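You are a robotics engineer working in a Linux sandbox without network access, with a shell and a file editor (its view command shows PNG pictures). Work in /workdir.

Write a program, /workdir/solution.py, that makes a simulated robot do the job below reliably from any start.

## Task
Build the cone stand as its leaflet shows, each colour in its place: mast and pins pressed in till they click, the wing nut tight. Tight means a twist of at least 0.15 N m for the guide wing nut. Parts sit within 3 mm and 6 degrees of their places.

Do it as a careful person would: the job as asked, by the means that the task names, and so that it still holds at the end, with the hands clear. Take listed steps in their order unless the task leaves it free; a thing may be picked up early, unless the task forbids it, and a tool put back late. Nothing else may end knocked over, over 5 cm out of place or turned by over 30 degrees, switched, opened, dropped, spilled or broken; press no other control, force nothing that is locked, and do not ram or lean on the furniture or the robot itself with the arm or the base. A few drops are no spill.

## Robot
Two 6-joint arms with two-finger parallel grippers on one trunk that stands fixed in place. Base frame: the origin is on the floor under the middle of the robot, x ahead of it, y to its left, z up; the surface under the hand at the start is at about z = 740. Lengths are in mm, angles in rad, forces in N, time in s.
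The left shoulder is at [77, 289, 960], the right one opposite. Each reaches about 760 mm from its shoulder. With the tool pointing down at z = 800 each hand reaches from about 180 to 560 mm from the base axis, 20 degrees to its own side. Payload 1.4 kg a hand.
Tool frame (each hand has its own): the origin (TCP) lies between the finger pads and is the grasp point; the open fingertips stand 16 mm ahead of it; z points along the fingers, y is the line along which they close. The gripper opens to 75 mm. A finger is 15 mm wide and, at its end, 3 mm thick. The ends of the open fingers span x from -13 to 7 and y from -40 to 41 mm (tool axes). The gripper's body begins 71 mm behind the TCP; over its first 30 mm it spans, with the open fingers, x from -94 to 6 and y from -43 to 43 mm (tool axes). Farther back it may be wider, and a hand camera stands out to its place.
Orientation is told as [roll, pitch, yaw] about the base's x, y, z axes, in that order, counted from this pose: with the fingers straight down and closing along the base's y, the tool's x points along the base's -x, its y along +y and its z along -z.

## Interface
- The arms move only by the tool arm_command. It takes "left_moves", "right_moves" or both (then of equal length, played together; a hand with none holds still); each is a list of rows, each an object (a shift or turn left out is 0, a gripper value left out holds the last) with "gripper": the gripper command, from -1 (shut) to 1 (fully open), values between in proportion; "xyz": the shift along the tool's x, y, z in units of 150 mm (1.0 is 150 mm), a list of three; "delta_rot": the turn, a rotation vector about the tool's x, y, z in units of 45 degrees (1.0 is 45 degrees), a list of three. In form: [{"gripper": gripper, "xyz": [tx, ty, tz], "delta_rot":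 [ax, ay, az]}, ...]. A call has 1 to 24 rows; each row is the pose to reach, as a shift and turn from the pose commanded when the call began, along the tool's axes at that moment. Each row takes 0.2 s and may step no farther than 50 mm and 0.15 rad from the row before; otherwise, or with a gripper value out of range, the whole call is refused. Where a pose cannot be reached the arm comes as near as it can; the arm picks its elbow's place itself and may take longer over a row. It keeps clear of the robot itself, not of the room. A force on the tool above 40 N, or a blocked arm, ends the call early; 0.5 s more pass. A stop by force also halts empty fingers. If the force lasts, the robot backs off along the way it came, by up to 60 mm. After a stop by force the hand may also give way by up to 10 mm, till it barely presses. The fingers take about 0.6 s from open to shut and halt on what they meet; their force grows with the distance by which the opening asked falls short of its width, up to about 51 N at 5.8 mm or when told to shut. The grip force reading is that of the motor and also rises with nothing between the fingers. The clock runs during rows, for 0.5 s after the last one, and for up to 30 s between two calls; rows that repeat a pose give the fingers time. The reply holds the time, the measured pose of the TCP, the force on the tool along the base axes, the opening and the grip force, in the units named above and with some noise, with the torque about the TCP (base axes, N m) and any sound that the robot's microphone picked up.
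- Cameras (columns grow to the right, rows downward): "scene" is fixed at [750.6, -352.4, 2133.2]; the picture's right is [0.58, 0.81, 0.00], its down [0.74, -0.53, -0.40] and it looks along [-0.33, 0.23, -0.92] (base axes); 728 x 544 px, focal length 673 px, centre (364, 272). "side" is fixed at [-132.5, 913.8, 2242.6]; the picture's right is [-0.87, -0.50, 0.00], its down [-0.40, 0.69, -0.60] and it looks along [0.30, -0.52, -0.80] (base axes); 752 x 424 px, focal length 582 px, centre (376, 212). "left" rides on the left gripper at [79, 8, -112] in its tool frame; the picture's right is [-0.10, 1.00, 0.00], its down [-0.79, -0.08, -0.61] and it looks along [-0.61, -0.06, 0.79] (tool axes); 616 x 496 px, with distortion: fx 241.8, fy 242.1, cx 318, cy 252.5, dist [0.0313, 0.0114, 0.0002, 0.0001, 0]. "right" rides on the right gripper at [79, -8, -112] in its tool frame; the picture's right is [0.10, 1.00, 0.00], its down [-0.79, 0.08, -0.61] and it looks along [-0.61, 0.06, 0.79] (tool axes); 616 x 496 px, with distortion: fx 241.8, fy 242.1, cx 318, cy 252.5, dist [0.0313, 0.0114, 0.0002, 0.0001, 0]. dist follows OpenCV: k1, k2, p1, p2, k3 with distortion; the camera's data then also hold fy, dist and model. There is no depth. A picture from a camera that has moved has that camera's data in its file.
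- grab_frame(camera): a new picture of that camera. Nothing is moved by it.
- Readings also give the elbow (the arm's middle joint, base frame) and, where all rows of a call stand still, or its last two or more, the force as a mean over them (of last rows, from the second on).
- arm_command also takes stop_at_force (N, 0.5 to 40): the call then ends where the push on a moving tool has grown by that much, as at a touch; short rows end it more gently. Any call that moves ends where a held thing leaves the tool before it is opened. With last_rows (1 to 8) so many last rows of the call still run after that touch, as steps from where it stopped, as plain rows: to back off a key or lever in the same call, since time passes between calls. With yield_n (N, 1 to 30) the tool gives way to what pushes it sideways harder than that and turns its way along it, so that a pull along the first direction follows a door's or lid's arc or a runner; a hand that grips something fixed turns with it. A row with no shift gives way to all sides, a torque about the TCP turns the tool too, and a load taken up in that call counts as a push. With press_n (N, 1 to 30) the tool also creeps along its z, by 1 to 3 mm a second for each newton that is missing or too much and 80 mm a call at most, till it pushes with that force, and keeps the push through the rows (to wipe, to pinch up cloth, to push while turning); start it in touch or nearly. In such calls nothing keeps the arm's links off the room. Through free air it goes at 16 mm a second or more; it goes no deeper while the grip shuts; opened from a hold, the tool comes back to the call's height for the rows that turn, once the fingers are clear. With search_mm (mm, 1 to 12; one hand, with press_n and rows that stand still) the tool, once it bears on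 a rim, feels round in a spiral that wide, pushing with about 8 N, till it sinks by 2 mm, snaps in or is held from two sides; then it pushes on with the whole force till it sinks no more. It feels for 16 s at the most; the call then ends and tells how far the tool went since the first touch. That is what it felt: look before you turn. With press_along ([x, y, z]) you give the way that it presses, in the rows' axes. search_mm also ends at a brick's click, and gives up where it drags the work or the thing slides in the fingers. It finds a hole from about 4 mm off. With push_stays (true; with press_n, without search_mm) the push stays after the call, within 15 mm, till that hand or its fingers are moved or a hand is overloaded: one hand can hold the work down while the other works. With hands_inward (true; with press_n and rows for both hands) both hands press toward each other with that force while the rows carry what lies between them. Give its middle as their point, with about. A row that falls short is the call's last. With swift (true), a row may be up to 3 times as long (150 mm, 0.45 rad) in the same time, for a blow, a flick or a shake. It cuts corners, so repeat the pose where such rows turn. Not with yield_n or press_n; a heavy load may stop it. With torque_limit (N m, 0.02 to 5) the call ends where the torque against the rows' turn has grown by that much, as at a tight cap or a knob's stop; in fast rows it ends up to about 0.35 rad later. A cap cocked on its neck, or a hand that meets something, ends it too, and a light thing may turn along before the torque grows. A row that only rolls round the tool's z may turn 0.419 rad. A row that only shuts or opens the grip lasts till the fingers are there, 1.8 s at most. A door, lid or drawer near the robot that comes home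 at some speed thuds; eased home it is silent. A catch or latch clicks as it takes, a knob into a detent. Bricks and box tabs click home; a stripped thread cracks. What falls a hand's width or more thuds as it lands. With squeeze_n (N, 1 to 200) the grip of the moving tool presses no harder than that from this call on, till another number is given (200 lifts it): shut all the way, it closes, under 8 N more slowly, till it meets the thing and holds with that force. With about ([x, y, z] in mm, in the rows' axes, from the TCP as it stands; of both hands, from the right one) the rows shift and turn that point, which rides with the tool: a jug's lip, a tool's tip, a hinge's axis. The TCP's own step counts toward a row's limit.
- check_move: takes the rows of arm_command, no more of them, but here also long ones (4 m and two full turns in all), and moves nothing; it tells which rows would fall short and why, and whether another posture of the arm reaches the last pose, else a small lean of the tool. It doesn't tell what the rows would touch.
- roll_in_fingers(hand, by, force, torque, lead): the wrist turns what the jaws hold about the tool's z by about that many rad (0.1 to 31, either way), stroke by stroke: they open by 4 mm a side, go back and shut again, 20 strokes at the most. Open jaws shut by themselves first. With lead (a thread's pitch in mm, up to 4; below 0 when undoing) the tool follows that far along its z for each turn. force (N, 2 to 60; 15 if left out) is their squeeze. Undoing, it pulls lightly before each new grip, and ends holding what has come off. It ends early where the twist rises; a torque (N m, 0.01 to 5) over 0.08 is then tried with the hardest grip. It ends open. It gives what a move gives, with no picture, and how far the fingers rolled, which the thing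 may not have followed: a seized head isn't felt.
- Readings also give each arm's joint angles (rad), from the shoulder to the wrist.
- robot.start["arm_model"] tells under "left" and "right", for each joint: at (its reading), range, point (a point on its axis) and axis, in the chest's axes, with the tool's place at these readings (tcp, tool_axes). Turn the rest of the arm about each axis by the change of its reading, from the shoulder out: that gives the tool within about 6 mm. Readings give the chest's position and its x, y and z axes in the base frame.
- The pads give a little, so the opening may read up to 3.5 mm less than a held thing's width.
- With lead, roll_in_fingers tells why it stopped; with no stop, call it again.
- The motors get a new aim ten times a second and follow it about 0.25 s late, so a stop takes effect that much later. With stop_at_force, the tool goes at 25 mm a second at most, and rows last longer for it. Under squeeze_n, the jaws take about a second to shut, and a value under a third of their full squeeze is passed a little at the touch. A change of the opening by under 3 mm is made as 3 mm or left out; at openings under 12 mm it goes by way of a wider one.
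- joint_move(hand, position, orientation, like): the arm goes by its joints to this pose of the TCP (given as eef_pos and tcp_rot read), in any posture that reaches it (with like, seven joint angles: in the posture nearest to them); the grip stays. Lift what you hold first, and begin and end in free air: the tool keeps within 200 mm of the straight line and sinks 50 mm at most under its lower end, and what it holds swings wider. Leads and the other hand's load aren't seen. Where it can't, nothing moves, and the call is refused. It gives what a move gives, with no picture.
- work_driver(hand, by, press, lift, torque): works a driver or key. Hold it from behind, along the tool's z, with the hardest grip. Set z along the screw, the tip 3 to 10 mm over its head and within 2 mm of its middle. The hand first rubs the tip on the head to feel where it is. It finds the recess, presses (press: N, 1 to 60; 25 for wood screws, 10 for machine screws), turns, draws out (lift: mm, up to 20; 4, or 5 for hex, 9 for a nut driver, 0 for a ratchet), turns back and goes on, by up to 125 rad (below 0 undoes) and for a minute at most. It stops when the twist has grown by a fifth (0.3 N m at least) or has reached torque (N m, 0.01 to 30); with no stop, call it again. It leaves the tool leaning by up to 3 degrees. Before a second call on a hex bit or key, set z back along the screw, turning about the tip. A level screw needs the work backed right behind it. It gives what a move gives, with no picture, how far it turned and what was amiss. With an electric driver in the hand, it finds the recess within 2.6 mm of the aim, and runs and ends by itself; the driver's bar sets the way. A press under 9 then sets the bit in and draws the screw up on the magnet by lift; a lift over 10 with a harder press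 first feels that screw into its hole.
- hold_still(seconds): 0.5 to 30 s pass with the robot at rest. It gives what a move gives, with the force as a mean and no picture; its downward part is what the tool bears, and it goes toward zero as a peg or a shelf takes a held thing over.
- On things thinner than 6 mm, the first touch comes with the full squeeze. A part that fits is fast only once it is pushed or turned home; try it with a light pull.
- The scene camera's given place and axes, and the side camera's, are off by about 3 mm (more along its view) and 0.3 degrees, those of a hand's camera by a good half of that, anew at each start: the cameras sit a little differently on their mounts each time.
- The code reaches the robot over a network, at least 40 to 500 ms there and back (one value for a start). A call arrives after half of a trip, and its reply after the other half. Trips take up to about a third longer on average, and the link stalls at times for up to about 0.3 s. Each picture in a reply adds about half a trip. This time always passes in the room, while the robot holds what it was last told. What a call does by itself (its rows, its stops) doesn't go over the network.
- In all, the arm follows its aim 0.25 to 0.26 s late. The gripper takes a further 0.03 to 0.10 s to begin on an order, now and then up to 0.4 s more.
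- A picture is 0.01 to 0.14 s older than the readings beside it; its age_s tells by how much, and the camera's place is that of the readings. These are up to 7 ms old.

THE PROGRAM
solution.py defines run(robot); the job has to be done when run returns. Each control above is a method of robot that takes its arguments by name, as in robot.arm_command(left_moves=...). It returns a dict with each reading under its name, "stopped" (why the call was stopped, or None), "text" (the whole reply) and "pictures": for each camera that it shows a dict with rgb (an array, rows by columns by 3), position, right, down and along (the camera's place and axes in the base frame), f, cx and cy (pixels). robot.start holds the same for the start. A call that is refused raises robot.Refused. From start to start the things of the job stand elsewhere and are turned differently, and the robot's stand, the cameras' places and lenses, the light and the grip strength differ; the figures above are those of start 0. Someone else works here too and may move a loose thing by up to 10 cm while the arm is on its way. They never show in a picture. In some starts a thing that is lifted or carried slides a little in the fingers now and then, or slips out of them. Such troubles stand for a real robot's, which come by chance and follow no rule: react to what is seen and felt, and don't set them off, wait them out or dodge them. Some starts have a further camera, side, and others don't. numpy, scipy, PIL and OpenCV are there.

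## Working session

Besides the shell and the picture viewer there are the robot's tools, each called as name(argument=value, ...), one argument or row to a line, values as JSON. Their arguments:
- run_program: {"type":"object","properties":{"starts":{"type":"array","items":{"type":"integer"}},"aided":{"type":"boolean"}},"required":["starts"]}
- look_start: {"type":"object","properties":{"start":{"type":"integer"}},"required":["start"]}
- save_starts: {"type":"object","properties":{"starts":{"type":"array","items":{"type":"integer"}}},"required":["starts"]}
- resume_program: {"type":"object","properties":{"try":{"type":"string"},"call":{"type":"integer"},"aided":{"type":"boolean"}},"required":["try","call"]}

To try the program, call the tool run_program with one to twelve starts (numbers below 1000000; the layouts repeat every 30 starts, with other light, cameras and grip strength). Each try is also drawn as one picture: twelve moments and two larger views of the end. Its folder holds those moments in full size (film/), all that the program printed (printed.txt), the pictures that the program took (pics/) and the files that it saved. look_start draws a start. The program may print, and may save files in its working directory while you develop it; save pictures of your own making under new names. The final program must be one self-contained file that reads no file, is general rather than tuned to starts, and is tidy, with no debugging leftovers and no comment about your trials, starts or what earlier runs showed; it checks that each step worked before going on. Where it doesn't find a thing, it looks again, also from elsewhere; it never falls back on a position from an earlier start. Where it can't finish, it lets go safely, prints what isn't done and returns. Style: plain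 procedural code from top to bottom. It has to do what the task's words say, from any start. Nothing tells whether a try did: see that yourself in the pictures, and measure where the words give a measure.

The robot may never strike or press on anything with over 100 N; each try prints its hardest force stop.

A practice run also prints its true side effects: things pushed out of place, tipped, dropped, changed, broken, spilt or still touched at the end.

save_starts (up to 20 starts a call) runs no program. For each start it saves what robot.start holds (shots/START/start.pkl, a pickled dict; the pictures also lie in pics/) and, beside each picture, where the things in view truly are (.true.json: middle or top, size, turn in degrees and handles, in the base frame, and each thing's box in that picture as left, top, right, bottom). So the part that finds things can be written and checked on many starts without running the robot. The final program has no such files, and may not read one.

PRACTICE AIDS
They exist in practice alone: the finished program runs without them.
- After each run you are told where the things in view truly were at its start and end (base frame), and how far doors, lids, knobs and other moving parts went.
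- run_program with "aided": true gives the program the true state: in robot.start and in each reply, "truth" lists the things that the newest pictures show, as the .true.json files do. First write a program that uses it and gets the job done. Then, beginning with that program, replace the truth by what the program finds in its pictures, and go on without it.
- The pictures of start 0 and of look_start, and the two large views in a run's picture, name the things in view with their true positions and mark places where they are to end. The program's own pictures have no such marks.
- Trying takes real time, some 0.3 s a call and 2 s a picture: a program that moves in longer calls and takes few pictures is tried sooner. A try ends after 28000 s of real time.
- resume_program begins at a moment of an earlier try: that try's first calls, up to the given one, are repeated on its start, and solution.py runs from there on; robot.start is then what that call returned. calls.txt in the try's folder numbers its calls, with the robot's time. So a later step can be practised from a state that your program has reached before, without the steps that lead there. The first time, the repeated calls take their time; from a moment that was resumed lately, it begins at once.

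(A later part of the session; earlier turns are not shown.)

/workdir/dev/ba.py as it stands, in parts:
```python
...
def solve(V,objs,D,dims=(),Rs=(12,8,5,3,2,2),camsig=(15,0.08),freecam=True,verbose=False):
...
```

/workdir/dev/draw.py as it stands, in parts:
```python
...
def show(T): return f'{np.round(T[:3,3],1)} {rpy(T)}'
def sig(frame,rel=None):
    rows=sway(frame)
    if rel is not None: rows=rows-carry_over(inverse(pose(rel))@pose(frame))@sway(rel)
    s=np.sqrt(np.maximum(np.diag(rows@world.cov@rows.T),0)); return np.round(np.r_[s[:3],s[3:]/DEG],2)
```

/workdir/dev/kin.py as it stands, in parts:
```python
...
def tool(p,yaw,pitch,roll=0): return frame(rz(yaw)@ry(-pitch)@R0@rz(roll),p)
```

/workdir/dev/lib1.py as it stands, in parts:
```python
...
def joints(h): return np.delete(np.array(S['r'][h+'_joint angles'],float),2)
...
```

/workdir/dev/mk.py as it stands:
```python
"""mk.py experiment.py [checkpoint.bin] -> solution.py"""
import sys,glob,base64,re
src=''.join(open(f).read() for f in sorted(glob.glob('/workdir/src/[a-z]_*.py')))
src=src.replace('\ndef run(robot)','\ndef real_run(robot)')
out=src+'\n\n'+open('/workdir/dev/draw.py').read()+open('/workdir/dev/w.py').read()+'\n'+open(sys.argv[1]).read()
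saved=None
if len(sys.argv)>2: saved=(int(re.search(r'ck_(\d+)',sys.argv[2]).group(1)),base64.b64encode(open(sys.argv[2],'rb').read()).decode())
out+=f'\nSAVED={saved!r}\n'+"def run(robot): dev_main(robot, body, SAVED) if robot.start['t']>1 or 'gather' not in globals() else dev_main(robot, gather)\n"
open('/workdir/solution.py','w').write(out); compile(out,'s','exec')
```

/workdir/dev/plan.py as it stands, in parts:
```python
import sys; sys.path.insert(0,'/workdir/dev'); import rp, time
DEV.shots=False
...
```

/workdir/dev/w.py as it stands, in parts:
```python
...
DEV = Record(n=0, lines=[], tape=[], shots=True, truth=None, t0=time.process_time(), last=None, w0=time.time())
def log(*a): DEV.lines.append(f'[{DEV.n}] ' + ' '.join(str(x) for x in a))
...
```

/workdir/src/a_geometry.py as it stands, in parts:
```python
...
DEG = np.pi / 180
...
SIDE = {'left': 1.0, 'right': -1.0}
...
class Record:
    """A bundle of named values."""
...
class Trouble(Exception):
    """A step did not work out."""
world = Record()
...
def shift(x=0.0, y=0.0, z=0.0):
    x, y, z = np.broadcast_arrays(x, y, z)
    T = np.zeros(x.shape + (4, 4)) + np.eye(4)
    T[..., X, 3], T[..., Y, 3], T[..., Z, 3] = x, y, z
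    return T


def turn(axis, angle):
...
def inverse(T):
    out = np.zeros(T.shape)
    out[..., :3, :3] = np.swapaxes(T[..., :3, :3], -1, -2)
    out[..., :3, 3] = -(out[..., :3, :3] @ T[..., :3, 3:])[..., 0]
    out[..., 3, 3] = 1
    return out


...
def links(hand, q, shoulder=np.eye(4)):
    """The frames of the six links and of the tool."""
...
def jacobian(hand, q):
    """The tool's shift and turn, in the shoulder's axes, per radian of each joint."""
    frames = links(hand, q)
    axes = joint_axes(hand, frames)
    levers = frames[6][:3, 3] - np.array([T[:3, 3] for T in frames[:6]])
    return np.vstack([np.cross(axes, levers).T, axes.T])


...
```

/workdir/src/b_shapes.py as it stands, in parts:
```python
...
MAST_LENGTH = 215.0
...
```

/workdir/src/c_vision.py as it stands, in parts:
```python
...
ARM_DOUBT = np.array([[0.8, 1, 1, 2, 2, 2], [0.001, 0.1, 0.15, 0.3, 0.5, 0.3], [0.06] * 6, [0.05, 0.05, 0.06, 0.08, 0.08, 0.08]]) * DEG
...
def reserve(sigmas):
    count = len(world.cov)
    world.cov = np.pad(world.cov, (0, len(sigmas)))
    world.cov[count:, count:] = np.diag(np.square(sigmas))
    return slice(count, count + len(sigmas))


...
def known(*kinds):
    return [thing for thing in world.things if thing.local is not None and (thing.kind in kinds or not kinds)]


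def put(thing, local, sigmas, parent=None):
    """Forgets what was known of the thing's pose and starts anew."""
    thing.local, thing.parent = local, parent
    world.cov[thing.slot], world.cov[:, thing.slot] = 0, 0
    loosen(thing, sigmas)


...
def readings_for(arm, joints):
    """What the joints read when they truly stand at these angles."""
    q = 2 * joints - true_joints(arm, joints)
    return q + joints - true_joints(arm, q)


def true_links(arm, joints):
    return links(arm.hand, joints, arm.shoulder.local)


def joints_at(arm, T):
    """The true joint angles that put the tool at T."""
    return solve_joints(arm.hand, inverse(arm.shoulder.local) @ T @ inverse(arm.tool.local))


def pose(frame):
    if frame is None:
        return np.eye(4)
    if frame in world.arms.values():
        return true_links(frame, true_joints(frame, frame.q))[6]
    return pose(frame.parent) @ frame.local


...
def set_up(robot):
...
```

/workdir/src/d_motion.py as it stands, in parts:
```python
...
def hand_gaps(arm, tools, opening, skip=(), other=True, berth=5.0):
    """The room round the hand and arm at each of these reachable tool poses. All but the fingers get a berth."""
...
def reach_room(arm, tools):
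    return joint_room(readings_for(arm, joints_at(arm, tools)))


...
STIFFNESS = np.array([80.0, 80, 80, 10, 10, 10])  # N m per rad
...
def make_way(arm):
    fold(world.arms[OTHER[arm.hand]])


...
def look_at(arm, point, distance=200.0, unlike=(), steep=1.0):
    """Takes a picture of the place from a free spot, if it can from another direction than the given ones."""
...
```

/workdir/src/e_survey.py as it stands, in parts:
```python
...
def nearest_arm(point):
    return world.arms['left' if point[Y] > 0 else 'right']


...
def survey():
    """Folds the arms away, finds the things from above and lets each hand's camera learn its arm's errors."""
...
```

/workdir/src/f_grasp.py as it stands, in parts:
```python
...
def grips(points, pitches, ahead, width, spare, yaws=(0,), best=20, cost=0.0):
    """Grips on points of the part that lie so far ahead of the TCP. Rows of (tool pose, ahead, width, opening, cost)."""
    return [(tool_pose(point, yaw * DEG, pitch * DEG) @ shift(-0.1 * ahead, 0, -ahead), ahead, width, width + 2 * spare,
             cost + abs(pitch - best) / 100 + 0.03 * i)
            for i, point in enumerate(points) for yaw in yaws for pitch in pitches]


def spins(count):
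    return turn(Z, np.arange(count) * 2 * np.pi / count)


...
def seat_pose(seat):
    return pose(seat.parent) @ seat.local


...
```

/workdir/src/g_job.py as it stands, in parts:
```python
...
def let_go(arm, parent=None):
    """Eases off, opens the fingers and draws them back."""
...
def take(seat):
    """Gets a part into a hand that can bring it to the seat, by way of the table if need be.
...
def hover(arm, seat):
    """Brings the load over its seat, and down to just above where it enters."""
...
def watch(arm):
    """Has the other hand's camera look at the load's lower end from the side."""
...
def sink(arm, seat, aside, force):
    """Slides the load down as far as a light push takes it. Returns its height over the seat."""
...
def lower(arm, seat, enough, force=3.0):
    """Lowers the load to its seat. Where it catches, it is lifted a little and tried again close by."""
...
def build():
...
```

```bash
cd /workdir; cat > dev/mock2.py <<'E'
"""kinematic mock of the whole job on surveyed worlds: mock2.py ck.bin ..."""
import sys; sys.path.insert(0,'/workdir/dev'); import rp, time, traceback
DEV.shots=False
M=Record(t=0,ev=[],worst=40)
def checkpoint(name=''): pass
def play(arm,joints,opening=None,touching=False,**o):
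    if opening is not None: arm.opening=opening
    if not arm.load and len(joints)<30:
        g=hand_gaps(arm,true_links(arm,joints[-1:])[6]@arm.tool.local,arm.opening).min()
        if g<-1.5: M.ev.append('gap%.0f'%g)
    arm.q=readings_for(arm,joints[-1]); M.t+=0.2*len(joints)+0.9; return {'stopped':None,'text':''}
def push(arm,force,drop=0): world.clicks+=force>15; M.t+=1.5; return {'stopped':None,'text':''}
def set_grip(arm,opening,rows=1,**o): arm.opening=opening or arm.width; M.t+=2
def photograph(*n): M.t+=1; return [Record()]
def review(p): return set(known())
def fit(p,things=None,trial=False): return {t:(1,100) for t in known()}
def home_in(*a): pass
def aim_roughly(p): pass
def follow_mast(*a): pass
def examine(thing,point,radius):
    arm=nearest_arm(point); make_way(arm); M.ev.append('STOP'); 
    if not look_at(arm,point,150): M.ev.append('nolook')
    return True
def hunt(thing): raise Trouble('lost')
_pick=pick_up
def pick_up(hold): M.ev.append(f'{hold.thing.kind[:3]}:{hold.arm.hand[0]}{hold.grip}/{hold.cost:.1f}' if os.environ.get('V') or hold.cost>1.8 else ''); _pick(hold)
import builtins
def print(*a,**k): M.ev.append('['+' '.join(map(str,a))+']')
for path in sys.argv[1:]:
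    t=ck(path); world.variety=0; world.clicks=0; M.ev=[]; M.t=0; t0=time.time()
    for x in world.things: x.last_seen=None
    for s in build():
        if s[1]=='nut' and not known('nut'): continue
        try: do(*s)
        except Trouble as e:
            print('FAIL',e); th=next(x for x in world.things if x.kind==s[1] and not x.built); put(th,shift(*s[3:]),np.zeros(6),s[2]); th.built=True
            for a in world.arms.values(): a.load=None
    builtins.print(path.split('/')[-2],'cpu %.0f robot %.0f'%(time.time()-t0,M.t),' '.join(e for i,e in enumerate(M.ev) if e and e not in M.ev[max(0,i-1):i]),flush=True)
E
cat > dev/par.sh <<'E'
#!/bin/bash
# par.sh script file... : two at a time
s=$1; shift; export OMP_NUM_THREADS=1; printf '%s\n' "$@" | xargs -P2 -n1 python3 $s 2>&1 | cut -c1-600
E
chmod +x dev/par.sh; mkdir -p worlds; for s in 2 3 6 7 9 10 22 25; do ls /workdir/runs/029_start$s/ck_* | head -1; done > worlds/list; dev/par.sh dev/mock2.py $(cat worlds/list)
```

```text
029_start2 cpu 28 robot 882 STOP [dish: no way to take the dish to its place] [FAIL the dish is not in its place]
029_start3 cpu 40 robot 794 [collar: no way to take the collar to its place] [FAIL the collar is not in its place] [guide: no way to take the guide to its place] [FAIL the guide is not in its place]
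029_start6 cpu 16 robot 869 
029_start9 cpu 20 robot 958 pin:r44/1.8 STOP
029_start7 cpu 35 robot 841 [collar: no way to take the collar to its place] [FAIL the collar is not in its place]
029_start10 cpu 19 robot 863 
029_start22 cpu 16 robot 914 STOP
029_start25 cpu 31 robot 959 pin:r23/2.9 STOP [pin: no way to take the pin to its place] [FAIL the pin is not in its place] STOP gui:r14/1.8 gap-2
```

```bash
cd /workdir; cat > /tmp/r.py <<'E'
import sys; sys.path.insert(0,'/workdir/dev'); import rp
for path in sys.argv[1:]:
    t=ck(path); world.variety=0; world.clicks=0
    for s in build():
        th=next(x for x in world.things if x.kind==s[1] and not x.built); put(th,shift(*s[3:]),np.zeros(6),s[2]); th.built=True
    mast,=known('mast'); nut=[x for x in world.things if x.kind=='nut'][0]; S=pose(mast)@shift(z=233); put(nut,S,np.zeros(6))
    print(path[-25:],S[:3,3].round())
    yaws=np.arange(-180,180,5)
    for hand,arm in world.arms.items():
        o=[]
        for p in (-40,-20,0,10,20,30,40,50,60,70,80,90,100):
            G=grips([(0,0,12)],[p],9,34.7,4,(90,))[0][0]
            tools=S@turn(Z,(yaws-90)*DEG)@G; ok=reach_room(arm,tools)>0.03
            if ok.any(): ok[ok]=hand_gaps(arm,tools[ok],43,(nut,),False,6)>0
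            runs=[r for r in np.split(np.arange(len(yaws)),np.flatnonzero(np.diff(ok))+1) if ok[r[0]]]
            o.append(f'{p}:'+','.join(f'{yaws[r[0]]}..{yaws[r[-1]]}' for r in runs))
        print(' ',hand[0],' '.join(o))
E
dev/par.sh /tmp/r.py $(grep -E "start(3|6|9|10|22)/" worlds/list)
```

```text
ns/029_start6/ck_0018.bin [617.  85. 984.]
  l -40: -20: 0: 10: 20: 30: 40: 50:-60..20 60:-70..-60,-40..30 70:-80..-65,-35..40 80:-85..-65,-40..45 90:-85..-70,-25..30 100:-80..-80
  r -40: -20: 0: 10: 20: 30: 40: 50: 60:25..40 70:0..35,65..70 80:-10..40,65..80 90:-20..25,70..90 100:80..90
ns/029_start3/ck_0018.bin [ 473. -101.  984.]
  l -40:-165..-165 -20: 0: 10: 20: 30: 40:-65..-15 50:-85..5 60:-95..-60,-40..15 70:-100..-65,-35..20 80:-105..-65,-40..25 90:-105..-70,-25..25 100:-95..-80
  r -40:-100..-75,135..150 -20:-95..-85,140..150 0: 10: 20:-20..80 30:-35..95 40:-40..100 50:-40..100 60:-40..40,60..100 70:-40..35,65..100 80:-40..40,65..100 90:-30..25,70..90 100:
ns/029_start9/ck_0020.bin [536.  21. 984.]
  l -40:-155..-155,90..90 -20: 0: 10: 20: 30: 40:-65..5 50:-80..20 60:-90..-60,-40..30 70:-95..-65,-35..35 80:-95..-65,-40..35 90:-95..-70,-25..30 100:-85..-80
  r -40: -20: 0: 10: 20: 30: 40:0..65 50:-15..85 60:-25..40,60..90 70:-30..35,65..95 80:-30..40,65..100 90:-30..25,70..100 100:80..85
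s/029_start10/ck_0019.bin [ 579. -128.  984.]
  l -40: -20: 0: 10: 20: 30: 40: 50: 60:-60..-60,-40..-15 70:-80..-65,-35..0 80:-90..-65,-40..10 90:-95..-70,-25..20 100:-95..-80
  r -40:-100..-95,140..145 -20: 0: 10: 20: 30:15..25 40:-25..65 50:-35..75 60:-45..40,60..85 70:-45..35,65..85 80:-45..40,65..90 90:-30..25,70..85 100:
s/029_start22/ck_0018.bin [632. -38. 984.]
  l -40: -20: 0: 10: 20: 30: 40: 50: 60:-40..0 70:-70..-65,-35..15 80:-80..-65,-40..25 90:-90..-70,-25..30 100:-85..-80
  r -40: -20: 0: 10: 20: 30: 40: 50:5..50 60:-15..40,60..70 70:-25..35,65..80 80:-35..40,65..90 90:-30..25,70..95 100:80..90
```

```bash
cd /workdir; cat > /tmp/ed.py <<'E'
import sys; sys.path.insert(0,'/workdir/dev'); from sub import sub
sub('d','''def play(arm, joints, opening=None, touching=False, **options):
    """Leads the arm through true joint angles, a row each, making up for friction and play. Ends at a stop.''',
'''def bearing(arm, q, force):
    """How far each soft joint must be commanded ahead for the gripped point to push straight down with that force."""
    lever = links(arm.hand, q)[6][:3, :3] @ arm.grip_point
    return jacobian(arm.hand, q).T @ np.r_[0, 0, -force, np.cross(lever, (0, 0, -force))] / 1000 / STIFFNESS


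def play(arm, joints, opening=None, touching=False, force=0.0, **options):
    """Leads the arm through true joint angles, a row each, making up for friction and play. Ends at a stop.''',
'''commands.append(reading + lead + arm.errors[2] * (slack - arm.slack))''','''commands.append(reading + lead + arm.errors[2] * (slack - arm.slack) + bearing(arm, reading, force))''',
'''    """Pushes straight down on the gripped point. Each soft joint is commanded as far ahead as its share of the force asks."""
    here = pose(arm.tool)
    J = jacobian(arm.hand, arm.q)
    wrench = np.r_[0, 0, -force, np.cross(here[:3, :3] @ arm.grip_point, (0, 0, -force))]
    goal = arm.q + np.linalg.solve(J, (0, 0, -drop, 0, 0, 0)) + J.T @ wrench / 1000 / STIFFNESS
''','''    """Pushes straight down from where the tool is, or from so much lower."""
    goal = arm.q + np.linalg.solve(jacobian(arm.hand, arm.q), (0, 0, -drop, 0, 0, 0)) + bearing(arm, arm.q, force)
''')
sub('c',"slot=reserve(ARM_DOUBT.ravel()), load=None)","slot=reserve(ARM_DOUBT.ravel()), load=None,\n                     grip_point=np.zeros(3))")
E
python3 /tmp/ed.py; cat > dev/x12.py <<'E'
def rel(name,seat,thing): log(name,'rel',show(inverse(seat_pose(seat))@pose(thing)),sig(thing,seat.parent))
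def start_nut(seat):
    seat.turns=dict.fromkeys(SIDE,spins(36)); seat.moves=[shift(z=8),shift(z=21),turn(Z,-25*DEG)@shift(z=5),turn(Z,-50*DEG)@shift(z=5)]
    arm,seat=take(seat); nut=arm.load; hover(arm,seat)
    watch(arm); aim(arm,seat,11,slack=0.5); rel('watch',seat,nut); checkpoint('aimed')
    sink(arm,seat,(0,0),3); rel('sunk',seat,nut); checkpoint('sunk')
    C=shift(*pose(nut)[:3,3]); T=inverse(C)@pose(arm.tool)
    for a in range(0,100,20):
        tools=C@turn(Z,-(a+np.array([5,10,15,20,20]))*DEG)@T
        if reach_room(arm,tools).min()<0.01: break
        play(arm,joints_at(arm,tools),touching=True,force=4); rel('turned',seat,nut)
    push(arm,0); checkpoint('turned'); photograph('left','right')
    let_go(arm,seat.parent); photograph('left','right')
def body(robot):
    if not hasattr(world,'base'): set_up(robot); survey(); checkpoint('survey')
    steps=build(); steps.append((start_nut,'nut',steps[-1][2],0,0,MAST_LENGTH+14))
    for s in steps[getattr(world,'step',0):]:
        log('STEP',s[1]); do(*s); world.step=getattr(world,'step',0)+1; checkpoint('done '+s[1])
E
python3 dev/mk.py dev/x12.py && dev/par.sh dev/mock2.py $(grep -E "start(6)/" worlds/list)
```

```text
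029_start6 cpu 13 robot 869 
```

run_program(
  starts=[9,10,6],
)

```text
start 9: the program ran to its end; ended at 724 s after 429 calls; force stops 0; side effects: none; picture: runs/031_start9/film.png
truly, at the start (base frame, mm): stand base middle [489.0, 21.0, 762.0], turned -89.0 degrees; cone dish middle [281.0, 222.0, 748.0], turned -71.0 degrees; felt pad middle [365.0, -213.0, 760.0], turned -180.0 degrees; cone holder middle [433.0, -266.0, 773.0], turned 4.0 degrees; topstitch cone middle [427.0, 369.0, 798.0], turned 20.0 degrees; cone dish middle [402.0, 245.0, 748.0], turned -176.0 degrees; felt pad middle [365.0, -285.0, 760.0], turned -180.0 degrees; cone holder middle [639.0, -295.0, 765.0], turned -51.0 degrees; topstitch cone middle [622.0, 358.0, 798.0], turned -36.0 degrees; cone dish middle [517.0, 250.0, 748.0], turned 169.0 degrees; felt pad middle [365.0, -357.0, 760.0], turned -180.0 degrees; cone holder middle [505.0, -421.0, 765.0], turned -14.0 degrees; topstitch cone middle [274.0, 337.0, 798.0], turned -129.0 degrees; mast collar middle [310.0, -173.0, 752.0], turned 179.0 degrees; thread guide middle [344.0, -1.0, 754.0], turned 96.0 degrees; brass washer middle [285.0, -285.0, 758.0], turned -180.0 degrees
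truly, at the end (base frame, mm): stand base middle [489.0, 21.0, 762.0], turned -89.0 degrees; cone dish middle [461.0, -73.0, 776.0], turned -105.0 degrees; felt pad middle [366.0, -215.0, 760.0], turned -160.0 degrees; cone holder middle [433.0, -266.0, 773.0], turned 4.0 degrees; topstitch cone middle [427.0, 369.0, 798.0], turned 20.0 degrees; cone dish middle [458.0, 116.0, 776.0], turned 156.0 degrees; felt pad middle [366.0, -285.0, 760.0], turned 180.0 degrees; cone holder middle [639.0, -295.0, 765.0], turned -51.0 degrees; topstitch cone middle [622.0, 358.0, 798.0], turned -36.0 degrees; cone dish middle [460.0, 21.0, 776.0], turned 153.0 degrees; felt pad middle [366.0, -358.0, 760.0], turned 180.0 degrees; cone holder middle [505.0, -421.0, 765.0], turned -14.0 degrees; topstitch cone middle [274.0, 337.0, 798.0], turned -129.0 degrees; mast collar middle [534.0, 22.0, 792.0], turned 91.0 degrees; thread guide middle [344.0, -1.0, 754.0], turned 96.0 degrees; brass washer middle [285.0, -285.0, 758.0], turned 180.0 degrees
pad: the pad was missed by the fingers
pad: the pad was missed by the fingers
pad: the pad was missed by the fingers
pad: the pad was missed by the fingers
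pad: the pad was missed by the fingers
pad: the pad was missed by the fingers
Traceback (most recent call last):
  File "solution.py", line 2120, in dev_main
    body(spy)
    ~~~~^^^^^
  File "solution.py", line 2146, in body
    log('STEP',s[1]); do(*s); world.step=getattr(world,'step',0)+1; checkpoint('done '+s[1])
                      ~~^^^^
  File "solution.py", line 2029, in do
    raise Trouble(f'the {kind} is not in its place')
<run_path>.Trouble: the pad is not in its place

start 10: the program ran to its end; ended at 764 s after 450 calls; force stops 0; side effects: none; picture: runs/031_start10/film.png
truly, at the start (base frame, mm): stand base middle [531.0, -119.0, 762.0], turned -91.0 degrees; cone dish middle [335.0, 79.0, 748.0], turned -172.0 degrees; felt pad middle [415.0, -313.0, 760.0], turned 180.0 degrees; cone holder middle [678.0, -409.0, 765.0], turned 174.0 degrees; topstitch cone middle [388.0, 278.0, 798.0], turned -91.0 degrees; cone dish middle [450.0, 105.0, 748.0], turned 179.0 degrees; felt pad middle [415.0, -385.0, 760.0], turned 180.0 degrees; cone holder middle [310.0, -261.0, 769.0], turned 110.0 degrees; topstitch cone middle [765.0, 165.0, 798.0], turned -2.0 degrees; cone dish middle [555.0, 145.0, 748.0], turned -91.0 degrees; felt pad middle [415.0, -457.0, 760.0], turned 180.0 degrees; cone holder middle [488.0, -344.0, 773.0], turned -172.0 degrees; topstitch cone middle [331.0, 200.0, 798.0], turned 2.0 degrees; mast collar middle [399.0, -539.0, 747.0], turned 91.0 degrees; thread guide middle [383.0, -99.0, 758.0], turned -87.0 degrees; brass washer middle [335.0, -385.0, 758.0], turned 180.0 degrees
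truly, at the end (base frame, mm): stand base middle [531.0, -119.0, 762.0], turned -91.0 degrees; cone dish middle [502.0, -23.0, 776.0], turned 155.0 degrees; felt pad middle [415.0, -313.0, 760.0], turned -179.0 degrees; cone holder middle [678.0, -409.0, 765.0], turned 174.0 degrees; topstitch cone middle [388.0, 278.0, 798.0], turned -91.0 degrees; cone dish middle [501.0, -117.0, 776.0], turned 168.0 degrees; felt pad middle [415.0, -385.0, 760.0], turned 180.0 degrees; cone holder middle [310.0, -261.0, 769.0], turned 110.0 degrees; topstitch cone middle [765.0, 165.0, 798.0], turned -2.0 degrees; cone dish middle [500.0, -213.0, 776.0], turned -108.0 degrees; felt pad middle [416.0, -458.0, 760.0], turned -180.0 degrees; cone holder middle [488.0, -344.0, 773.0], turned -172.0 degrees; topstitch cone middle [331.0, 200.0, 798.0], turned 2.0 degrees; mast collar middle [575.0, -119.0, 792.0], turned 89.0 degrees; thread guide middle [383.0, -99.0, 758.0], turned -87.0 degrees; brass washer middle [335.0, -385.0, 758.0], turned -180.0 degrees
pad: the pad was missed by the fingers
pad: the pad was missed by the fingers
pad: the pad was missed by the fingers
pad: the pad was missed by the fingers
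pad: the pad was missed by the fingers
pad: the pad was missed by the fingers
Traceback (most recent call last):
  File "solution.py", line 2120, in dev_main
    body(spy)
    ~~~~^^^^^
  File "solution.py", line 2146, in body
    log('STEP',s[1]); do(*s); world.step=getattr(world,'step',0)+1; checkpoint('done '+s[1])
                      ~~^^^^
  File "solution.py", line 2029, in do
    raise Trouble(f'the {kind} is not in its place')
<run_path>.Trouble: the pad is not in its place

start 6: the program ran to its end; ended at 266 s after 156 calls; force stops 0; side effects: cs mast is still touched; picture: runs/031_start6/film.png
truly, at the start (base frame, mm): stand base middle [573.0, 83.0, 762.0], turned -91.0 degrees; cone dish middle [381.0, 305.0, 748.0], turned 8.0 degrees; felt pad middle [465.0, -113.0, 760.0], turned 180.0 degrees; cone holder middle [735.0, -201.0, 765.0], turned 34.0 degrees; topstitch cone middle [521.0, 431.0, 798.0], turned 30.0 degrees; cone dish middle [493.0, 294.0, 748.0], turned -179.0 degrees; felt pad middle [465.0, -185.0, 760.0], turned 180.0 degrees; cone holder middle [479.0, -348.0, 765.0], turned -43.0 degrees; topstitch cone middle [638.0, 453.0, 798.0], turned -137.0 degrees; cone dish middle [617.0, 328.0, 748.0], turned 0.0 degrees; felt pad middle [465.0, -257.0, 760.0], turned 180.0 degrees; cone holder middle [552.0, -310.0, 769.0], turned 21.0 degrees; topstitch cone middle [395.0, 434.0, 798.0], turned 163.0 degrees; mast collar middle [406.0, -83.0, 755.0], turned -173.0 degrees; thread guide middle [418.0, 116.0, 758.0], turned -87.0 degrees; brass washer middle [385.0, -185.0, 758.0], turned 180.0 degrees
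truly, at the end (base frame, mm): stand base middle [573.0, 83.0, 762.0], turned -91.0 degrees; cone dish middle [381.0, 305.0, 748.0], turned 8.0 degrees; felt pad middle [465.0, -113.0, 760.0], turned 180.0 degrees; cone holder middle [735.0, -201.0, 765.0], turned 34.0 degrees; topstitch cone middle [521.0, 431.0, 798.0], turned 30.0 degrees; cone dish middle [493.0, 294.0, 748.0], turned -179.0 degrees; felt pad middle [465.0, -185.0, 760.0], turned 180.0 degrees; cone holder middle [479.0, -348.0, 765.0], turned -43.0 degrees; topstitch cone middle [638.0, 453.0, 798.0], turned -137.0 degrees; cone dish middle [617.0, 328.0, 748.0], turned 0.0 degrees; felt pad middle [465.0, -257.0, 760.0], turned 180.0 degrees; cone holder middle [552.0, -310.0, 769.0], turned 21.0 degrees; topstitch cone middle [395.0, 434.0, 798.0], turned 163.0 degrees; mast collar middle [406.0, -83.0, 755.0], turned -173.0 degrees; thread guide middle [418.0, 116.0, 758.0], turned -87.0 degrees; brass washer middle [385.0, -185.0, 758.0], turned 180.0 degrees
mast: the mast has moved
mast: the mast has moved
mast: the mast does not click
mast: the mast does not click
mast: the mast does not click
mast: the mast does not click
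Traceback (most recent call last):
  File "solution.py", line 2120, in dev_main
    body(spy)
    ~~~~^^^^^
  File "solution.py", line 2146, in body
    log('STEP',s[1]); do(*s); world.step=getattr(world,'step',0)+1; checkpoint('done '+s[1])
                      ~~^^^^
  File "solution.py", line 2029, in do
    raise Trouble(f'the {kind} is not in its place')
<run_path>.Trouble: the mast is not in its place
```

```bash
cd /workdir; grep -n "STEP\|CONFIRM\|TROUBLE\|PLAN\|snap\|STOP\|stop " runs/031_start9/log.txt runs/031_start10/log.txt | cut -d: -f3- | cut -c1-170; grep -n -B8 -A3 "TROUBLE" runs/031_start10/log.txt | head -30 | cut -c1-200
```

```text
[19] STEP mast
[20] PLAN mast left 4 0.9 [255.   11.3 763.8] [-180.   -14.9   89.1]
[51]     l 7  t 110.1 [533.1, 26.5, 824.1] F [-4.0, 3.3, 15.9] M [-0.42, -0.08, -0.3] w 9.2 57.3 heard: snap
[55] CONFIRM mast 0.86/81 [-0.1 -0.5  2.4] [-0.2  0.2 -1. ] [0.69 0.46 3.84 0.24 1.36 1.73]
[55] STEP collar
[56] PLAN collar right 10 1.1 [ 312.2 -178.9  764.6] [-180.    24.2  -91.5]
[82] stop 0 grip [-8.5  0.  14.3] [180.  64. 180.] had [-6.9  0.  16.1] [179.8  49.8 179.9]
[103] CONFIRM collar 0.90/52 [ 0.1  0.2 -0.1] [ 0.3  0.6 -1.6] [0.68 0.39 0.46 0.89 1.73 1.55]
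[103] STEP pin
[104] PLAN pin right 12 0.7 [ 530.  -219.4  806.5] [-179.7   29.9 -164.9]
[138]     r 5  t 237.6 [441.6, 125.5, 803.8] F [4.5, 2.9, 22.1] M [-0.12, 0.15, 0.01] w 4.8 57.3 heard: snap
[142] CONFIRM pin 0.86/136 [-0.4 -0.  -0.1] [-0.5  0.8 -0.3] [0.5  0.54 0.65 0.93 0.85 1.75]
[142] STEP pin
[143] PLAN pin right 12 0.7 [ 530.6 -287.4  806.8] [180.   29.6 179.9]
[172]     r 5  t 288.3 [444.9, 29.4, 807.1] F [2.5, 2.6, 17.2] M [-0.07, 0.05, 0.03] w 5.0 57.2 heard: snap
[176] CONFIRM pin 0.86/136 [ 0.1  0.2 -1. ] [ 0.2 -0.6  0. ] [0.45 0.47 0.64 0.84 0.79 1.5 ]
[176] STEP pin
[177] PLAN pin right 10 0.5 [ 531.6 -355.4  806.7] [180.   19.9 180. ]
[202]     r 5  t 330.3 [455.7, -67.7, 805.6] F [1.1, 1.9, 15.8] M [-0.09, -0.08, -0.02] w 5.0 57.9 heard: snap
[206] CONFIRM pin 0.84/126 [ 0.2 -0.3 -0.5] [0.1 2.2 0.5] [0.57 0.48 0.88 0.78 0.96 1.75]
[206] STEP dish
[207] PLAN dish left 11 0.9 [401.4 243.  762.9] [180.   25.  178.9]
[236] CONFIRM dish 0.83/113 [0.1 0.3 0.2] [-0.1  0.3  0. ] [0.45 0.36 0.51 0.65 0.7  1.5 ]
[236] STEP dish
[237] PLAN dish left 13 1.0 [514.8 249.9 761.9] [179.9  35.  167.5]
[264] CONFIRM dish 0.83/117 [0.  0.  0.8] [ 0.3  1.1 -0.5] [0.52 0.39 0.43 0.62 0.71 1.75]
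[264] STEP dish
[265] PLAN dish right 11 1.0 [282.3 216.8 762.9] [-180.    25.  -114.7]
[314] CONFIRM dish 0.85/112 [0.3 0.  0.6] [-0.8  0.9  0.3] [0.5  0.37 0.55 0.66 0.73 1.75]
[314] STEP pad
[315] PLAN pad left 13 1.1 [ 364.4 -210.3  773.3] [-179.3   34.9  120.3]
[325] TROUBLE the pad was missed by the fingers
[336] PLAN pad right 13 1.2 [ 361.  -358.3  773.2] [-180.    34.8  165. ]
[346] TROUBLE the pad was missed by the fingers
[353] PLAN pad right 13 1.4 [ 362.5 -214.4  773.2] [180.   34.9 156.3]
[363] TROUBLE the pad was missed by the fingers
[372] PLAN pad left 14 1.3 [ 365.7 -210.1  772.9] [-179.9   39.9  118.3]
[385] TROUBLE the pad was missed by the fingers
[396] PLAN pad left 15 1.4 [ 363.9 -210.9  772.2] [179.8  44.7 126.8]
[409] TROUBLE the pad was missed by the fingers
[420] PLAN pad right 11 1.3 [ 364.1 -287.7  774.1] [ 180.    24.8 -164.9]
[429] TROUBLE the pad was missed by the fingers
    log('STEP',s[1]); do(*s); world.step=getattr(world,'step',0)+1; checkpoint('done '+s[1])
[19] STEP mast
[20] PLAN mast left 16 1.2 [300.9 -87.7 764. ] [-179.9   -0.    92.6]
[59]     l 6  t 131.6 [576.2, -93.6, 841.1] F [-0.5, 1.3, 18.7] M [-0.04, -0.24, 0.27] w 9.2 58.1 heard: snap
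[63] CONFIRM mast 0.86/106 [-0.2  0.2  0.4] [-0.1  0.4 -1.3] [0.57 0.69 2.83 0.68 0.25 1.65]
[63] STEP collar
[64] PLAN collar right 9 1.0 [ 394.  -541.5  756.8] [ 180.    45.  -177.6]
[87] stop 0 grip [-8.   0.  15.1] [180.  58. 180.] had [-6.   0.1 16.5] [-179.9   44.9 -179.8]
[117] CONFIRM collar 0.88/52 [-0.1  0.4 -0.5] [ 0.   1.9 -0.6] [0.68 0.39 0.48 0.9  1.7  1.53]
[117] STEP pin
[118] PLAN pin right 10 0.6 [ 581.3 -318.9  807. ] [179.6  20.1 179.5]
[153]     r 5  t 283.1 [494.9, -17.2, 807.4] F [0.0, 0.3, 16.9] M [-0.08, 0.07, 0.01] w 4.6 57.7 heard: snap
[157] CONFIRM pin 0.85/123 [ 0.5  0.4 -1.5] [ 0.6 -0.7 -0.3] [0.6  0.5  1.   0.75 0.93 1.75]
[157] STEP pin
[158] PLAN pin right 12 0.7 [ 579.5 -455.1  806.8] [-180.    30.   164.7]
[183]     r 5  t 335.5 [491.9, -115.1, 802.5] F [1.2, 0.9, 20.8] M [-0.09, 0.03, -0.03] w 4.8 57.7 heard: snap
[187] CONFIRM pin 0.81/126 [ 0.4 -0.  -1.2] [0.  0.4 0.3] [0.6  0.46 0.64 0.7  0.99 1.75]
[187] STEP pin
[188] PLAN pin right 10 0.6 [ 581.4 -386.1  806.8] [-180.    19.7  164.7]
[224]     r 5  t 392.9 [497.3, -210.3, 803.4] F [0.3, -0.2, 16.6] M [-0.02, -0.13, -0.04] w 4.6 57.0 heard: snap
[228] CONFIRM pin 0.75/117 [ 0.2 -0.7 -9.3] [-0.5  0.2  1. ] [0.64 0.47 1.15 0.66 1.1  1.75]
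[228] STEP dish
[229] PLAN dish right 11 0.9 [339.6  76.3 763. ] [ 180.    25.  -121.8]
[267] CONFIRM dish 0.80/113 [-0.1  0.6  0.5] [-0.4  0.4  1.7] [0.5  0.35 0.55 0.64 0.72 1.75]
[267] STEP dish
[268] PLAN dish right 12 1.0 [452.7 102.1 762.5] [ 180.    30.1 -138.1]
[321] CONFIRM dish 0.80/118 [-0.1  0.4  0.9] [-1.2  1.1  0.4] [0.51 0.36 0.47 0.61 0.7  1.75]
[321] STEP dish
[322] PLAN dish right 15 1.3 [555.6 141.9 760.9] [-179.9   45.2 -148.7]
[352] CONFIRM dish 0.85/116 [ 0.1 -0.5  0.7] [-0.3  0.3 -0.3] [0.61 0.28 0.32 0.49 0.76 1.75]
[352] STEP pad
[353] PLAN pad right 11 0.9 [ 414.9 -384.   774.2] [-179.9   24.7  164.8]
[363] TROUBLE the pad was missed by the fingers
[371] PLAN pad right 11 1.0 [ 414.5 -455.2  774. ] [-179.8   24.7  149.8]
[380] TROUBLE the pad was missed by the fingers
[388] PLAN pad right 10 1.0 [ 415.7 -314.1  774.2] [ 180.    19.7 -165.2]
[397] TROUBLE the pad was missed by the fingers
[404] PLAN pad right 16 1.3 [ 410.5 -458.2  771.3] [-179.7   49.5 -179.3]
[414] TROUBLE the pad was missed by the fingers
[422] PLAN pad right 10 1.2 [ 415.1 -311.5  774.2] [179.8  19.8 151.8]
[431] TROUBLE the pad was missed by the fingers
[438] PLAN pad right 14 1.2 [ 411.9 -455.9  772.6] [-179.6   39.7  162.8]
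[450] TROUBLE the pad was missed by the fingers
    log('STEP',s[1]); do(*s); world.step=getattr(world,'step',0)+1; checkpoint('done '+s[1])
668-[359]     r 2  t 598.2 [411.7, -385.9, 779.5] F [-2.4, 0.3, 1.3] M [0.0, 0.09, 0.0] w 67.6 0.1
669-[359]       off [ 1.24 -0.39  1.81]
670-[360]     r 2  t 599.3 [410.8, -385.5, 776.6] F [-2.4, 0.2, 1.8] M [-0.04, 0.03, -0.03] w 67.6 0.0
671-[360]       off [ 0.35  0.11 -1.04]
672-[360] off [0.2 0.2 1.1] [-0.1  0.1 -0.1]
673-[361]     r 1 {'squeeze_n': 8} t 601.0 [410.9, -385.3, 776.7] F [-1.8, 0.0, 1.6] M [0.05, 0.02, -0.05] w 50.8 3.5
674-[362]     r 1  t 602.1 [410.9, -385.4, 776.7] F [-1.8, -0.9, 1.5] M [0.02, 0.05, -0.05] w 67.2 0.0
675-[363]     r 7  t 604.1 [395.2, -381.7, 814.9] F [2.0, -2.1, -0.8] M [0.03, -0.11, 0.01] w 67.2 0.0
676:[363] TROUBLE the pad was missed by the fingers
677-[363] CHECKPOINT trouble cpu 57 wall 992
678-[364]     l 11  t 607.1 [113.2, 553.6, 1134.4] F [2.2, -0.1, 1.7] M [-0.06, -0.05, 0.07] w 18.2 0.0
679-[365]     r 17  t 611.2 [105.7, -567.1, 1148.0] F [0.7, -1.6, -1.8] M [-0.05, -0.01, 0.04] w 67.2 0.1
--
696-[376]     r 3  t 627.7 [408.6, -458.7, 779.0] F [-3.6, 1.4, 1.1] M [0.02, 0.05, -0.06] w 67.2 0.1
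697-[376]       off [-1.4  1.   1.1]
698-[377]     r 2  t 628.8 [409.3, -458.9, 777.0] F [-3.5, 1.5, 1.0] M [0.02, 0.06, -0.07] w 67.2 0.1
699-[377]       off [-0.73  0.73 -0.91]
700-[377] off [1.3 0.3 0.4] [0.  0.4 0. ]
701-[378]     r 1 {'squeeze_n': 8} t 630.5 [410.7, -460.2, 777.3] F [-2.8, 1.1, 2.4] M [-0.01, 0.04, 0.0] w 50.6 3.9
702-[379]     r 1  t 631.5 [410.7, -460.1, 777.3] F [-2.0, 0.5, 1.2] M [-0.03, 0.0, -0.02] w 67.9 0.1
703-[380]     r 7  t 633.7 [399.2, -451.9, 814.9] F [4.5, -2.0, -1.0] M [-0.02, -0.04, 0.06] w 67.9 0.1
704:[380] TROUBLE the pad was missed by the fingers
705-[380] CHECKPOINT trouble cpu 60 wall 1025
706-[381]     r 16  t 637.6 [104.7, -567.1, 1146.1] F [1.4, -0.1, -0.7] M [-0.01, -0.02, -0.04] w 67.9 0.1
707-[382]   fit scene 
--
724-[393]     r 3  t 657.3 [411.0, -312.9, 778.8] F [-4.8, 0.3, 1.4] M [0.0, -0.02, 0.06] w 67.9 0.2
725-[393]       off [-0.89  0.24  1.46]
726-[394]     r 2  t 658.4 [411.5, -313.4, 777.0] F [-2.8, -0.7, 2.0] M [0.01, 0.02, 0.03] w 67.9 0.1
727-[394]       off [-0.38  0.01 -0.36]
```

```bash
cd /workdir; sed -n '/STEP mast/,$p' runs/031_start6/log.txt | cut -c1-190 | head -130
```

```text
[18] STEP mast
[19]   fit scene hold:0.43/38
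[19] PLAN mast left 29 1.2 [329.  154.9 763.2] [179.9 -24.9 -86.6]
[20]     r 14  t 67.2 [440.9, -291.8, 1053.4] F [3.6, 0.2, 2.9] M [-0.01, 0.02, 0.07] w 74.9 0.0
[21]     r 13  t 70.3 [305.9, -393.6, 1135.0] F [2.1, 0.6, 1.4] M [-0.02, 0.02, 0.02] w 74.9 0.0
[22]     l 19  t 74.7 [337.3, 168.2, 804.5] F [0.9, 1.2, 2.1] M [0.05, 0.04, -0.03] w 27.7 0.1
[23]   fit left mast:0.72/122
[23] follow 0
[23] moved [-0.1 -0.5 -0.2] [-0.  -0.1 -0. ] [0.42 0.72 0.37 0.19 0.14 0.22]
[24]     l 4  t 76.4 [331.8, 157.5, 781.1] F [-0.2, 2.6, 2.4] M [0.02, 0.03, -0.05] w 27.7 0.1
[25]   fit left mast:0.88/86
[25] follow -40
[25] moved [35.4 -1.1 16.3] [ 0.  -0.1 -0.1] [0.44 0.71 1.54 0.19 0.12 0.22]
[25] TROUBLE the mast has moved
[25] CHECKPOINT trouble cpu 23 wall 93
[26]   fit scene mast:0.71/62 hold:0.47/39
[26] PLAN mast right 44 1.9 [330.4 127.2 764.3] [-172.     5.1  -85.8]
[27]     l 11  t 80.1 [389.1, 253.8, 955.3] F [-1.4, -2.5, -2.6] M [-0.05, -0.06, 0.04] w 27.7 0.0
[28]     l 11  t 82.9 [313.0, 387.5, 1143.2] F [0.0, -0.8, -3.0] M [0.01, -0.05, 0.05] w 27.7 0.1
[29]     r 13  t 86.0 [457.5, -161.3, 1024.5] F [-5.7, -2.3, -5.2] M [0.0, -0.02, -0.1] w 27.7 0.1
[30]     r 13  t 89.2 [329.9, 118.0, 806.4] F [-3.6, -7.4, 0.6] M [0.02, 0.02, -0.06] w 27.7 0.1
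[31]   fit right mast:0.71/101
[31] follow 38
[31] moved [-38.   -0.8   3.3] [0.  0.  0.3] [0.41 0.63 2.02 0.18 0.15 0.21]
[31] TROUBLE the mast has moved
[31] CHECKPOINT trouble cpu 24 wall 105
[32]   fit scene hold:0.50/39
[32] PLAN mast left 30 1.6 [330.4 153.1 763.8] [179.9 -19.8 -86.7]
[33]     r 13  t 93.2 [464.1, -183.4, 1043.3] F [2.9, 1.2, 1.4] M [-0.07, -0.08, 0.0] w 27.7 0.1
[34]     r 13  t 96.3 [306.3, -394.2, 1134.8] F [0.9, 0.0, 3.2] M [-0.02, 0.02, -0.06] w 27.7 0.0
[35]     l 19  t 100.7 [336.7, 165.3, 808.5] F [0.5, 0.7, 1.8] M [0.04, 0.0, -0.02] w 27.7 0.1
[36]   fit left mast:0.70/119
[36] follow 0
[36] moved [-1.4 -0.2 -0.5] [ 0.  0. -0.] [0.36 0.63 0.71 0.18 0.12 0.21]
[37]     l 4  t 102.3 [332.3, 154.6, 781.7] F [-1.0, 0.3, 2.5] M [0.08, 0.04, -0.02] w 27.7 0.0
[38]   fit left mast:0.85/93
[38] follow -1
[38] moved [-2.  -0.6 -0.7] [ 0.  -0.  -0.1] [0.32 0.58 0.6  0.18 0.11 0.21]
[39]     l 3  t 103.7 [332.7, 151.1, 770.2] F [-0.1, 2.0, 1.1] M [0.02, 0.05, -0.03] w 27.7 0.1
[39]       off [0.61 0.38 2.13]
[40]     l 2  t 104.6 [331.2, 150.7, 767.7] F [0.0, 1.1, 1.5] M [0.08, 0.01, -0.03] w 27.7 0.0
[40]       off [-0.9   0.01 -0.41]
[40] off [-0.2  0.9  0.4] [-0.3  0.1  0. ]
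[41]     l 1 {'squeeze_n': 200} t 105.6 [331.1, 150.4, 767.7] F [-1.1, 1.0, 0.5] M [-0.04, 0.0, -0.03] w 9.2 57.1
[42]     l 6  t 107.3 [327.5, 150.8, 790.1] F [-0.2, 0.6, -3.4] M [-0.01, -0.05, -0.01] w 9.2 57.0
[43]   fit left mast:0.88/55
[43] in hand [ 0.1  0.  -0.4] [ 0.  -0.  -0.2] [1.55 0.4  0.79 0.18 0.59 0.72]
[44]     l 17  t 111.7 [497.8, 115.1, 930.2] F [-4.0, 2.9, -1.6] M [-0.01, 0.07, 0.01] w 9.2 57.5
[45]     l 17  t 115.7 [616.3, 84.4, 938.3] F [0.5, -0.8, 1.4] M [0.0, 0.09, 0.06] w 9.2 56.7
[46]   fit left mast:0.84/56
[46] in hand [-0.   0.1 -0.3] [ 0.  -0.2 -0.3] [1.67 0.38 0.83 0.16 0.64 0.73]
[46] rel [ 3.   2.6 48.5] [ 0.2  0.4 -0.1] [2.36 1.75 2.27 0.37 0.72 0.77]
[46]       off [2.99 2.6  5.46]
[47]     l 3  t 117.0 [613.5, 83.1, 933.2] F [0.5, 0.0, 0.9] M [0.04, 0.1, 0.01] w 9.2 57.2
[47]       off [2.01 1.48 0.56]
[48]   fit left mast:0.84/56
[48] in hand [-0.1  0.1 -0.2] [ 0.  -0.3 -0.3] [1.76 0.38 0.86 0.16 0.69 0.73]
[48] rel [ 2.4  1.5 43.6] [ 0.2 -0.4  0.3] [2.45 1.79 2.26 0.38 0.76 0.77]
[48]       off [2.39 1.45 4.59]
[49]     l 2  t 118.4 [611.8, 80.5, 929.1] F [0.9, 0.0, 1.2] M [0.08, 0.04, -0.03] w 9.2 56.3
[49]       off [ 0.01 -1.7   0.47]
[50]     l 2  t 119.3 [613.0, 83.7, 928.8] F [1.2, -1.0, 0.4] M [0.07, 0.0, 0.04] w 9.2 57.1
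[50]       off [ 0.05 -1.68  0.07]
[51]     l 2  t 120.3 [613.3, 84.8, 928.1] F [-0.8, -0.4, 1.0] M [0.0, -0.06, 0.05] w 9.2 56.8
[51]       off [ 0.21 -0.16 -0.54]
[51] CHECKPOINT above mast cpu 26 wall 145
[52]     l 4  t 121.7 [613.8, 84.9, 920.8] F [1.6, -1.0, 1.3] M [0.01, 0.1, 0.01] w 9.2 56.7
[52]    sink [ 1.65 -0.04 31.24] [-0.  -0.4 -0.1]
[53]     l 5  t 123.2 [614.4, 84.8, 911.1] F [-1.9, 0.0, 3.8] M [0.1, 0.44, -0.01] w 9.2 57.3
[53]    sink [ 1.99  0.06 21.55] [-0.  -0.3 -0.1]
[54]     l 4  t 124.6 [614.7, 85.0, 910.9] F [-1.4, 0.2, 4.9] M [0.1, 0.5, 0.03] w 9.2 57.1
[55]     l 4  t 126.0 [613.9, 83.0, 910.7] F [0.5, 0.1, 2.7] M [0.06, 0.21, -0.04] w 9.2 56.7
[55]    sink [ 2.67  0.52 21.13] [-0.  -0.4 -0. ]
[56]     l 9  t 128.3 [612.4, 82.6, 907.1] F [-0.2, -0.4, 8.7] M [-0.03, -0.14, -0.01] w 9.2 56.9
[57]     l 8  t 130.5 [611.3, 82.8, 903.7] F [0.1, 0.5, 13.9] M [-0.02, -0.37, -0.03] w 9.2 56.7
[58]     l 7  t 132.4 [609.4, 84.1, 899.3] F [1.4, -0.1, 19.2] M [-0.03, -0.24, 0.01] w 9.2 57.2
[59]     l 6  t 134.7 [612.4, 84.6, 909.5] F [-9.5, 4.5, 5.6] M [0.02, 0.4, 0.03] w 9.6 57.3 stops so far: 1 stopped in row 6 (left hand): the arm was blocked; the commanded pose is now the 
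[60]     l 3  t 135.8 [613.1, 84.1, 910.5] F [-5.4, 2.9, 1.4] M [-0.06, -0.2, 0.02] w 9.2 56.7 stops so far: 1
[61]     l 7  t 137.9 [614.1, 82.6, 916.8] F [4.9, -1.3, -5.2] M [-0.08, -0.47, 0.02] w 9.2 57.2 stops so far: 1
[61] TROUBLE the mast does not click
[61] CHECKPOINT trouble cpu 26 wall 172
[62]     l 2  t 139.0 [609.9, 83.4, 927.0] F [1.0, -0.4, -3.6] M [-0.08, -0.17, 0.04] w 9.2 56.3 stops so far: 1
[63]   fit left mast:0.84/56
[63] in hand [-0.2  0.   0.1] [-0.  -0.6 -0.2] [1.83 0.38 0.9  0.16 0.72 0.74]
[63] rel [-6.1  2.3 36.3] [ 0.6  1.7 -0.3] [1.99 0.63 1.1  0.21 0.74 0.77]
[63]       off [-6.11  2.33 -6.69]
[64]     l 3  t 140.4 [609.6, 82.5, 928.6] F [4.7, -1.1, -2.0] M [-0.08, 0.0, -0.01] w 9.2 57.2 stops so far: 1
[64]       off [-5.72  2.02 -5.12]
[65]     l 3  t 141.6 [609.6, 82.4, 931.3] F [1.7, -0.4, -0.6] M [-0.02, 0.03, -0.03] w 9.2 56.6 stops so far: 1
[65]       off [-3.98  2.05 -2.33]
[66]     l 2  t 142.5 [611.3, 83.6, 932.3] F [2.8, -2.0, -0.5] M [0.06, 0.07, 0.03] w 9.2 57.1 stops so far: 1
[66]       off [-2.34 -0.37 -1.33]
[67]   fit left mast:0.83/54
[67] in hand [-0.3  0.   0.3] [-0.1 -0.9 -0.2] [1.89 0.38 0.93 0.16 0.75 0.75]
[67] rel [-1.6 -1.9 42.2] [ 0.2  0.  -0.5] [2.04 0.63 1.12 0.21 0.77 0.77]
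[67]       off [-1.59 -1.92  3.17]
[68]     l 2  t 143.7 [611.4, 85.1, 930.7] F [-2.2, 0.9, 1.1] M [-0.04, 0.11, -0.01] w 9.2 57.6 stops so far: 1
[68]       off [-1.54 -1.14  2.51]
[69]     l 2  t 144.7 [612.0, 85.9, 922.5] F [-2.2, -0.5, 0.3] M [0.02, 0.1, -0.03] w 9.2 56.6 stops so far: 1
[69]       off [-2.11  0.25 -5.59]
[70]     l 3  t 145.8 [612.5, 86.3, 925.3] F [4.2, -2.7, -2.0] M [-0.04, 0.12, -0.01] w 9.2 57.0 stops so far: 1
[70]       off [-0.9   0.76 -3.86]
[71]     l 2  t 146.8 [612.6, 86.0, 927.2] F [2.1, -1.9, -1.5] M [-0.02, 0.13, 0.08] w 9.2 57.2 stops so far: 1
[71] CHECKPOINT above mast cpu 26 wall 187
[72]     l 4  t 148.2 [612.2, 86.1, 922.7] F [-1.3, -0.5, 2.5] M [0.14, 0.44, -0.02] w 9.2 56.8 stops so far: 1
[73]     l 4  t 149.5 [610.8, 85.8, 920.1] F [1.7, -1.6, 0.1] M [-0.07, -0.23, -0.02] w 9.2 57.0 stops so far: 1
[73]    sink [-3.36 -0.17 30.91] [-0.   0.6 -0.3]
[74]     l 4  t 150.9 [609.2, 82.5, 914.8] F [-0.4, -0.2, 1.3] M [0.01, 0.16, 0.01] w 9.2 57.2 stops so far: 1
[75]     l 4  t 152.2 [609.4, 84.7, 912.3] F [-3.0, 1.7, 0.2] M [-0.05, -0.3, 0.0] w 9.2 57.2 stops so far: 1
[75]    sink [-2.93  0.2  23.3 ] [-0.   0.1  0.2]
[76]     l 4  t 153.6 [610.4, 84.9, 911.5] F [-0.9, 0.3, 3.0] M [-0.01, 0.45, 0.05] w 9.2 57.2 stops so far: 1
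[77]     l 4  t 154.9 [610.2, 85.3, 911.1] F [-0.3, -0.1, 2.1] M [0.06, 0.17, 0.04] w 9.2 56.5 stops so far: 1
[77]    sink [-2.48 -0.8  21.76] [-0.1 -0.1 -0. ]
[78]     l 9  t 157.3 [609.4, 85.7, 907.6] F [0.3, -0.4, 6.0] M [-0.02, -0.26, 0.07] w 9.2 57.1 stops so far: 1
[79]     l 8  t 159.4 [608.3, 85.8, 904.2] F [-0.6, 0.7, 12.5] M [-0.07, -0.29, -0.02] w 9.2 56.9 stops so far: 1
[80]     l 7  t 161.4 [606.9, 86.3, 899.9] F [-1.7, -0.1, 17.5] M [-0.02, -0.26, -0.02] w 9.2 57.0 stops so far: 1
[81]     l 6  t 163.7 [610.9, 84.6, 910.1] F [-6.0, 2.9, 6.6] M [0.05, 0.35, 0.06] w 9.2 56.9 stops so far: 2 stopped in row 6 (left hand): the arm was blocked; the commanded pose is now the
[82]     l 3  t 164.8 [611.2, 84.4, 910.9] F [-6.1, 2.6, 1.6] M [-0.04, -0.08, 0.01] w 9.2 56.1 stops so far: 2
[83]     l 7  t 166.8 [611.7, 83.8, 917.8] F [1.8, 0.6, -3.9] M [-0.11, -0.31, 0.01] w 9.2 56.6 stops so far: 2
[83] TROUBLE the mast does not click
[83] CHECKPOINT trouble cpu 26 wall 221
[84]     l 2  t 167.8 [610.1, 86.5, 928.2] F [4.5, -2.7, -3.0] M [-0.13, 0.01, 0.0] w 9.2 57.7 stops so far: 2
[85]   fit left mast:0.83/53
[85] in hand [-0.4 -0.   0.6] [-0.1 -1.2 -0.3] [1.95 0.38 0.96 0.16 0.78 0.76]
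[85] rel [-6.6  1.5 38.1] [ 0.5  1.8 -0.2] [2.08 0.62 1.15 0.2  0.8  0.78]
[85]       off [-6.57  1.54 -4.91]
[86]     l 3  t 169.2 [609.4, 86.0, 927.5] F [4.5, -2.3, -1.2] M [-0.06, 0.1, -0.02] w 9.2 57.1 stops so far: 2
[86]       off [-5.68  2.15 -5.53]
[87]     l 3  t 170.3 [608.8, 84.1, 928.3] F [4.8, -2.3, -2.1] M [-0.08, 0.11, 0.0] w 9.2 57.1 stops so far: 2
[87]       off [-4.15  3.09 -4.7 ]
```

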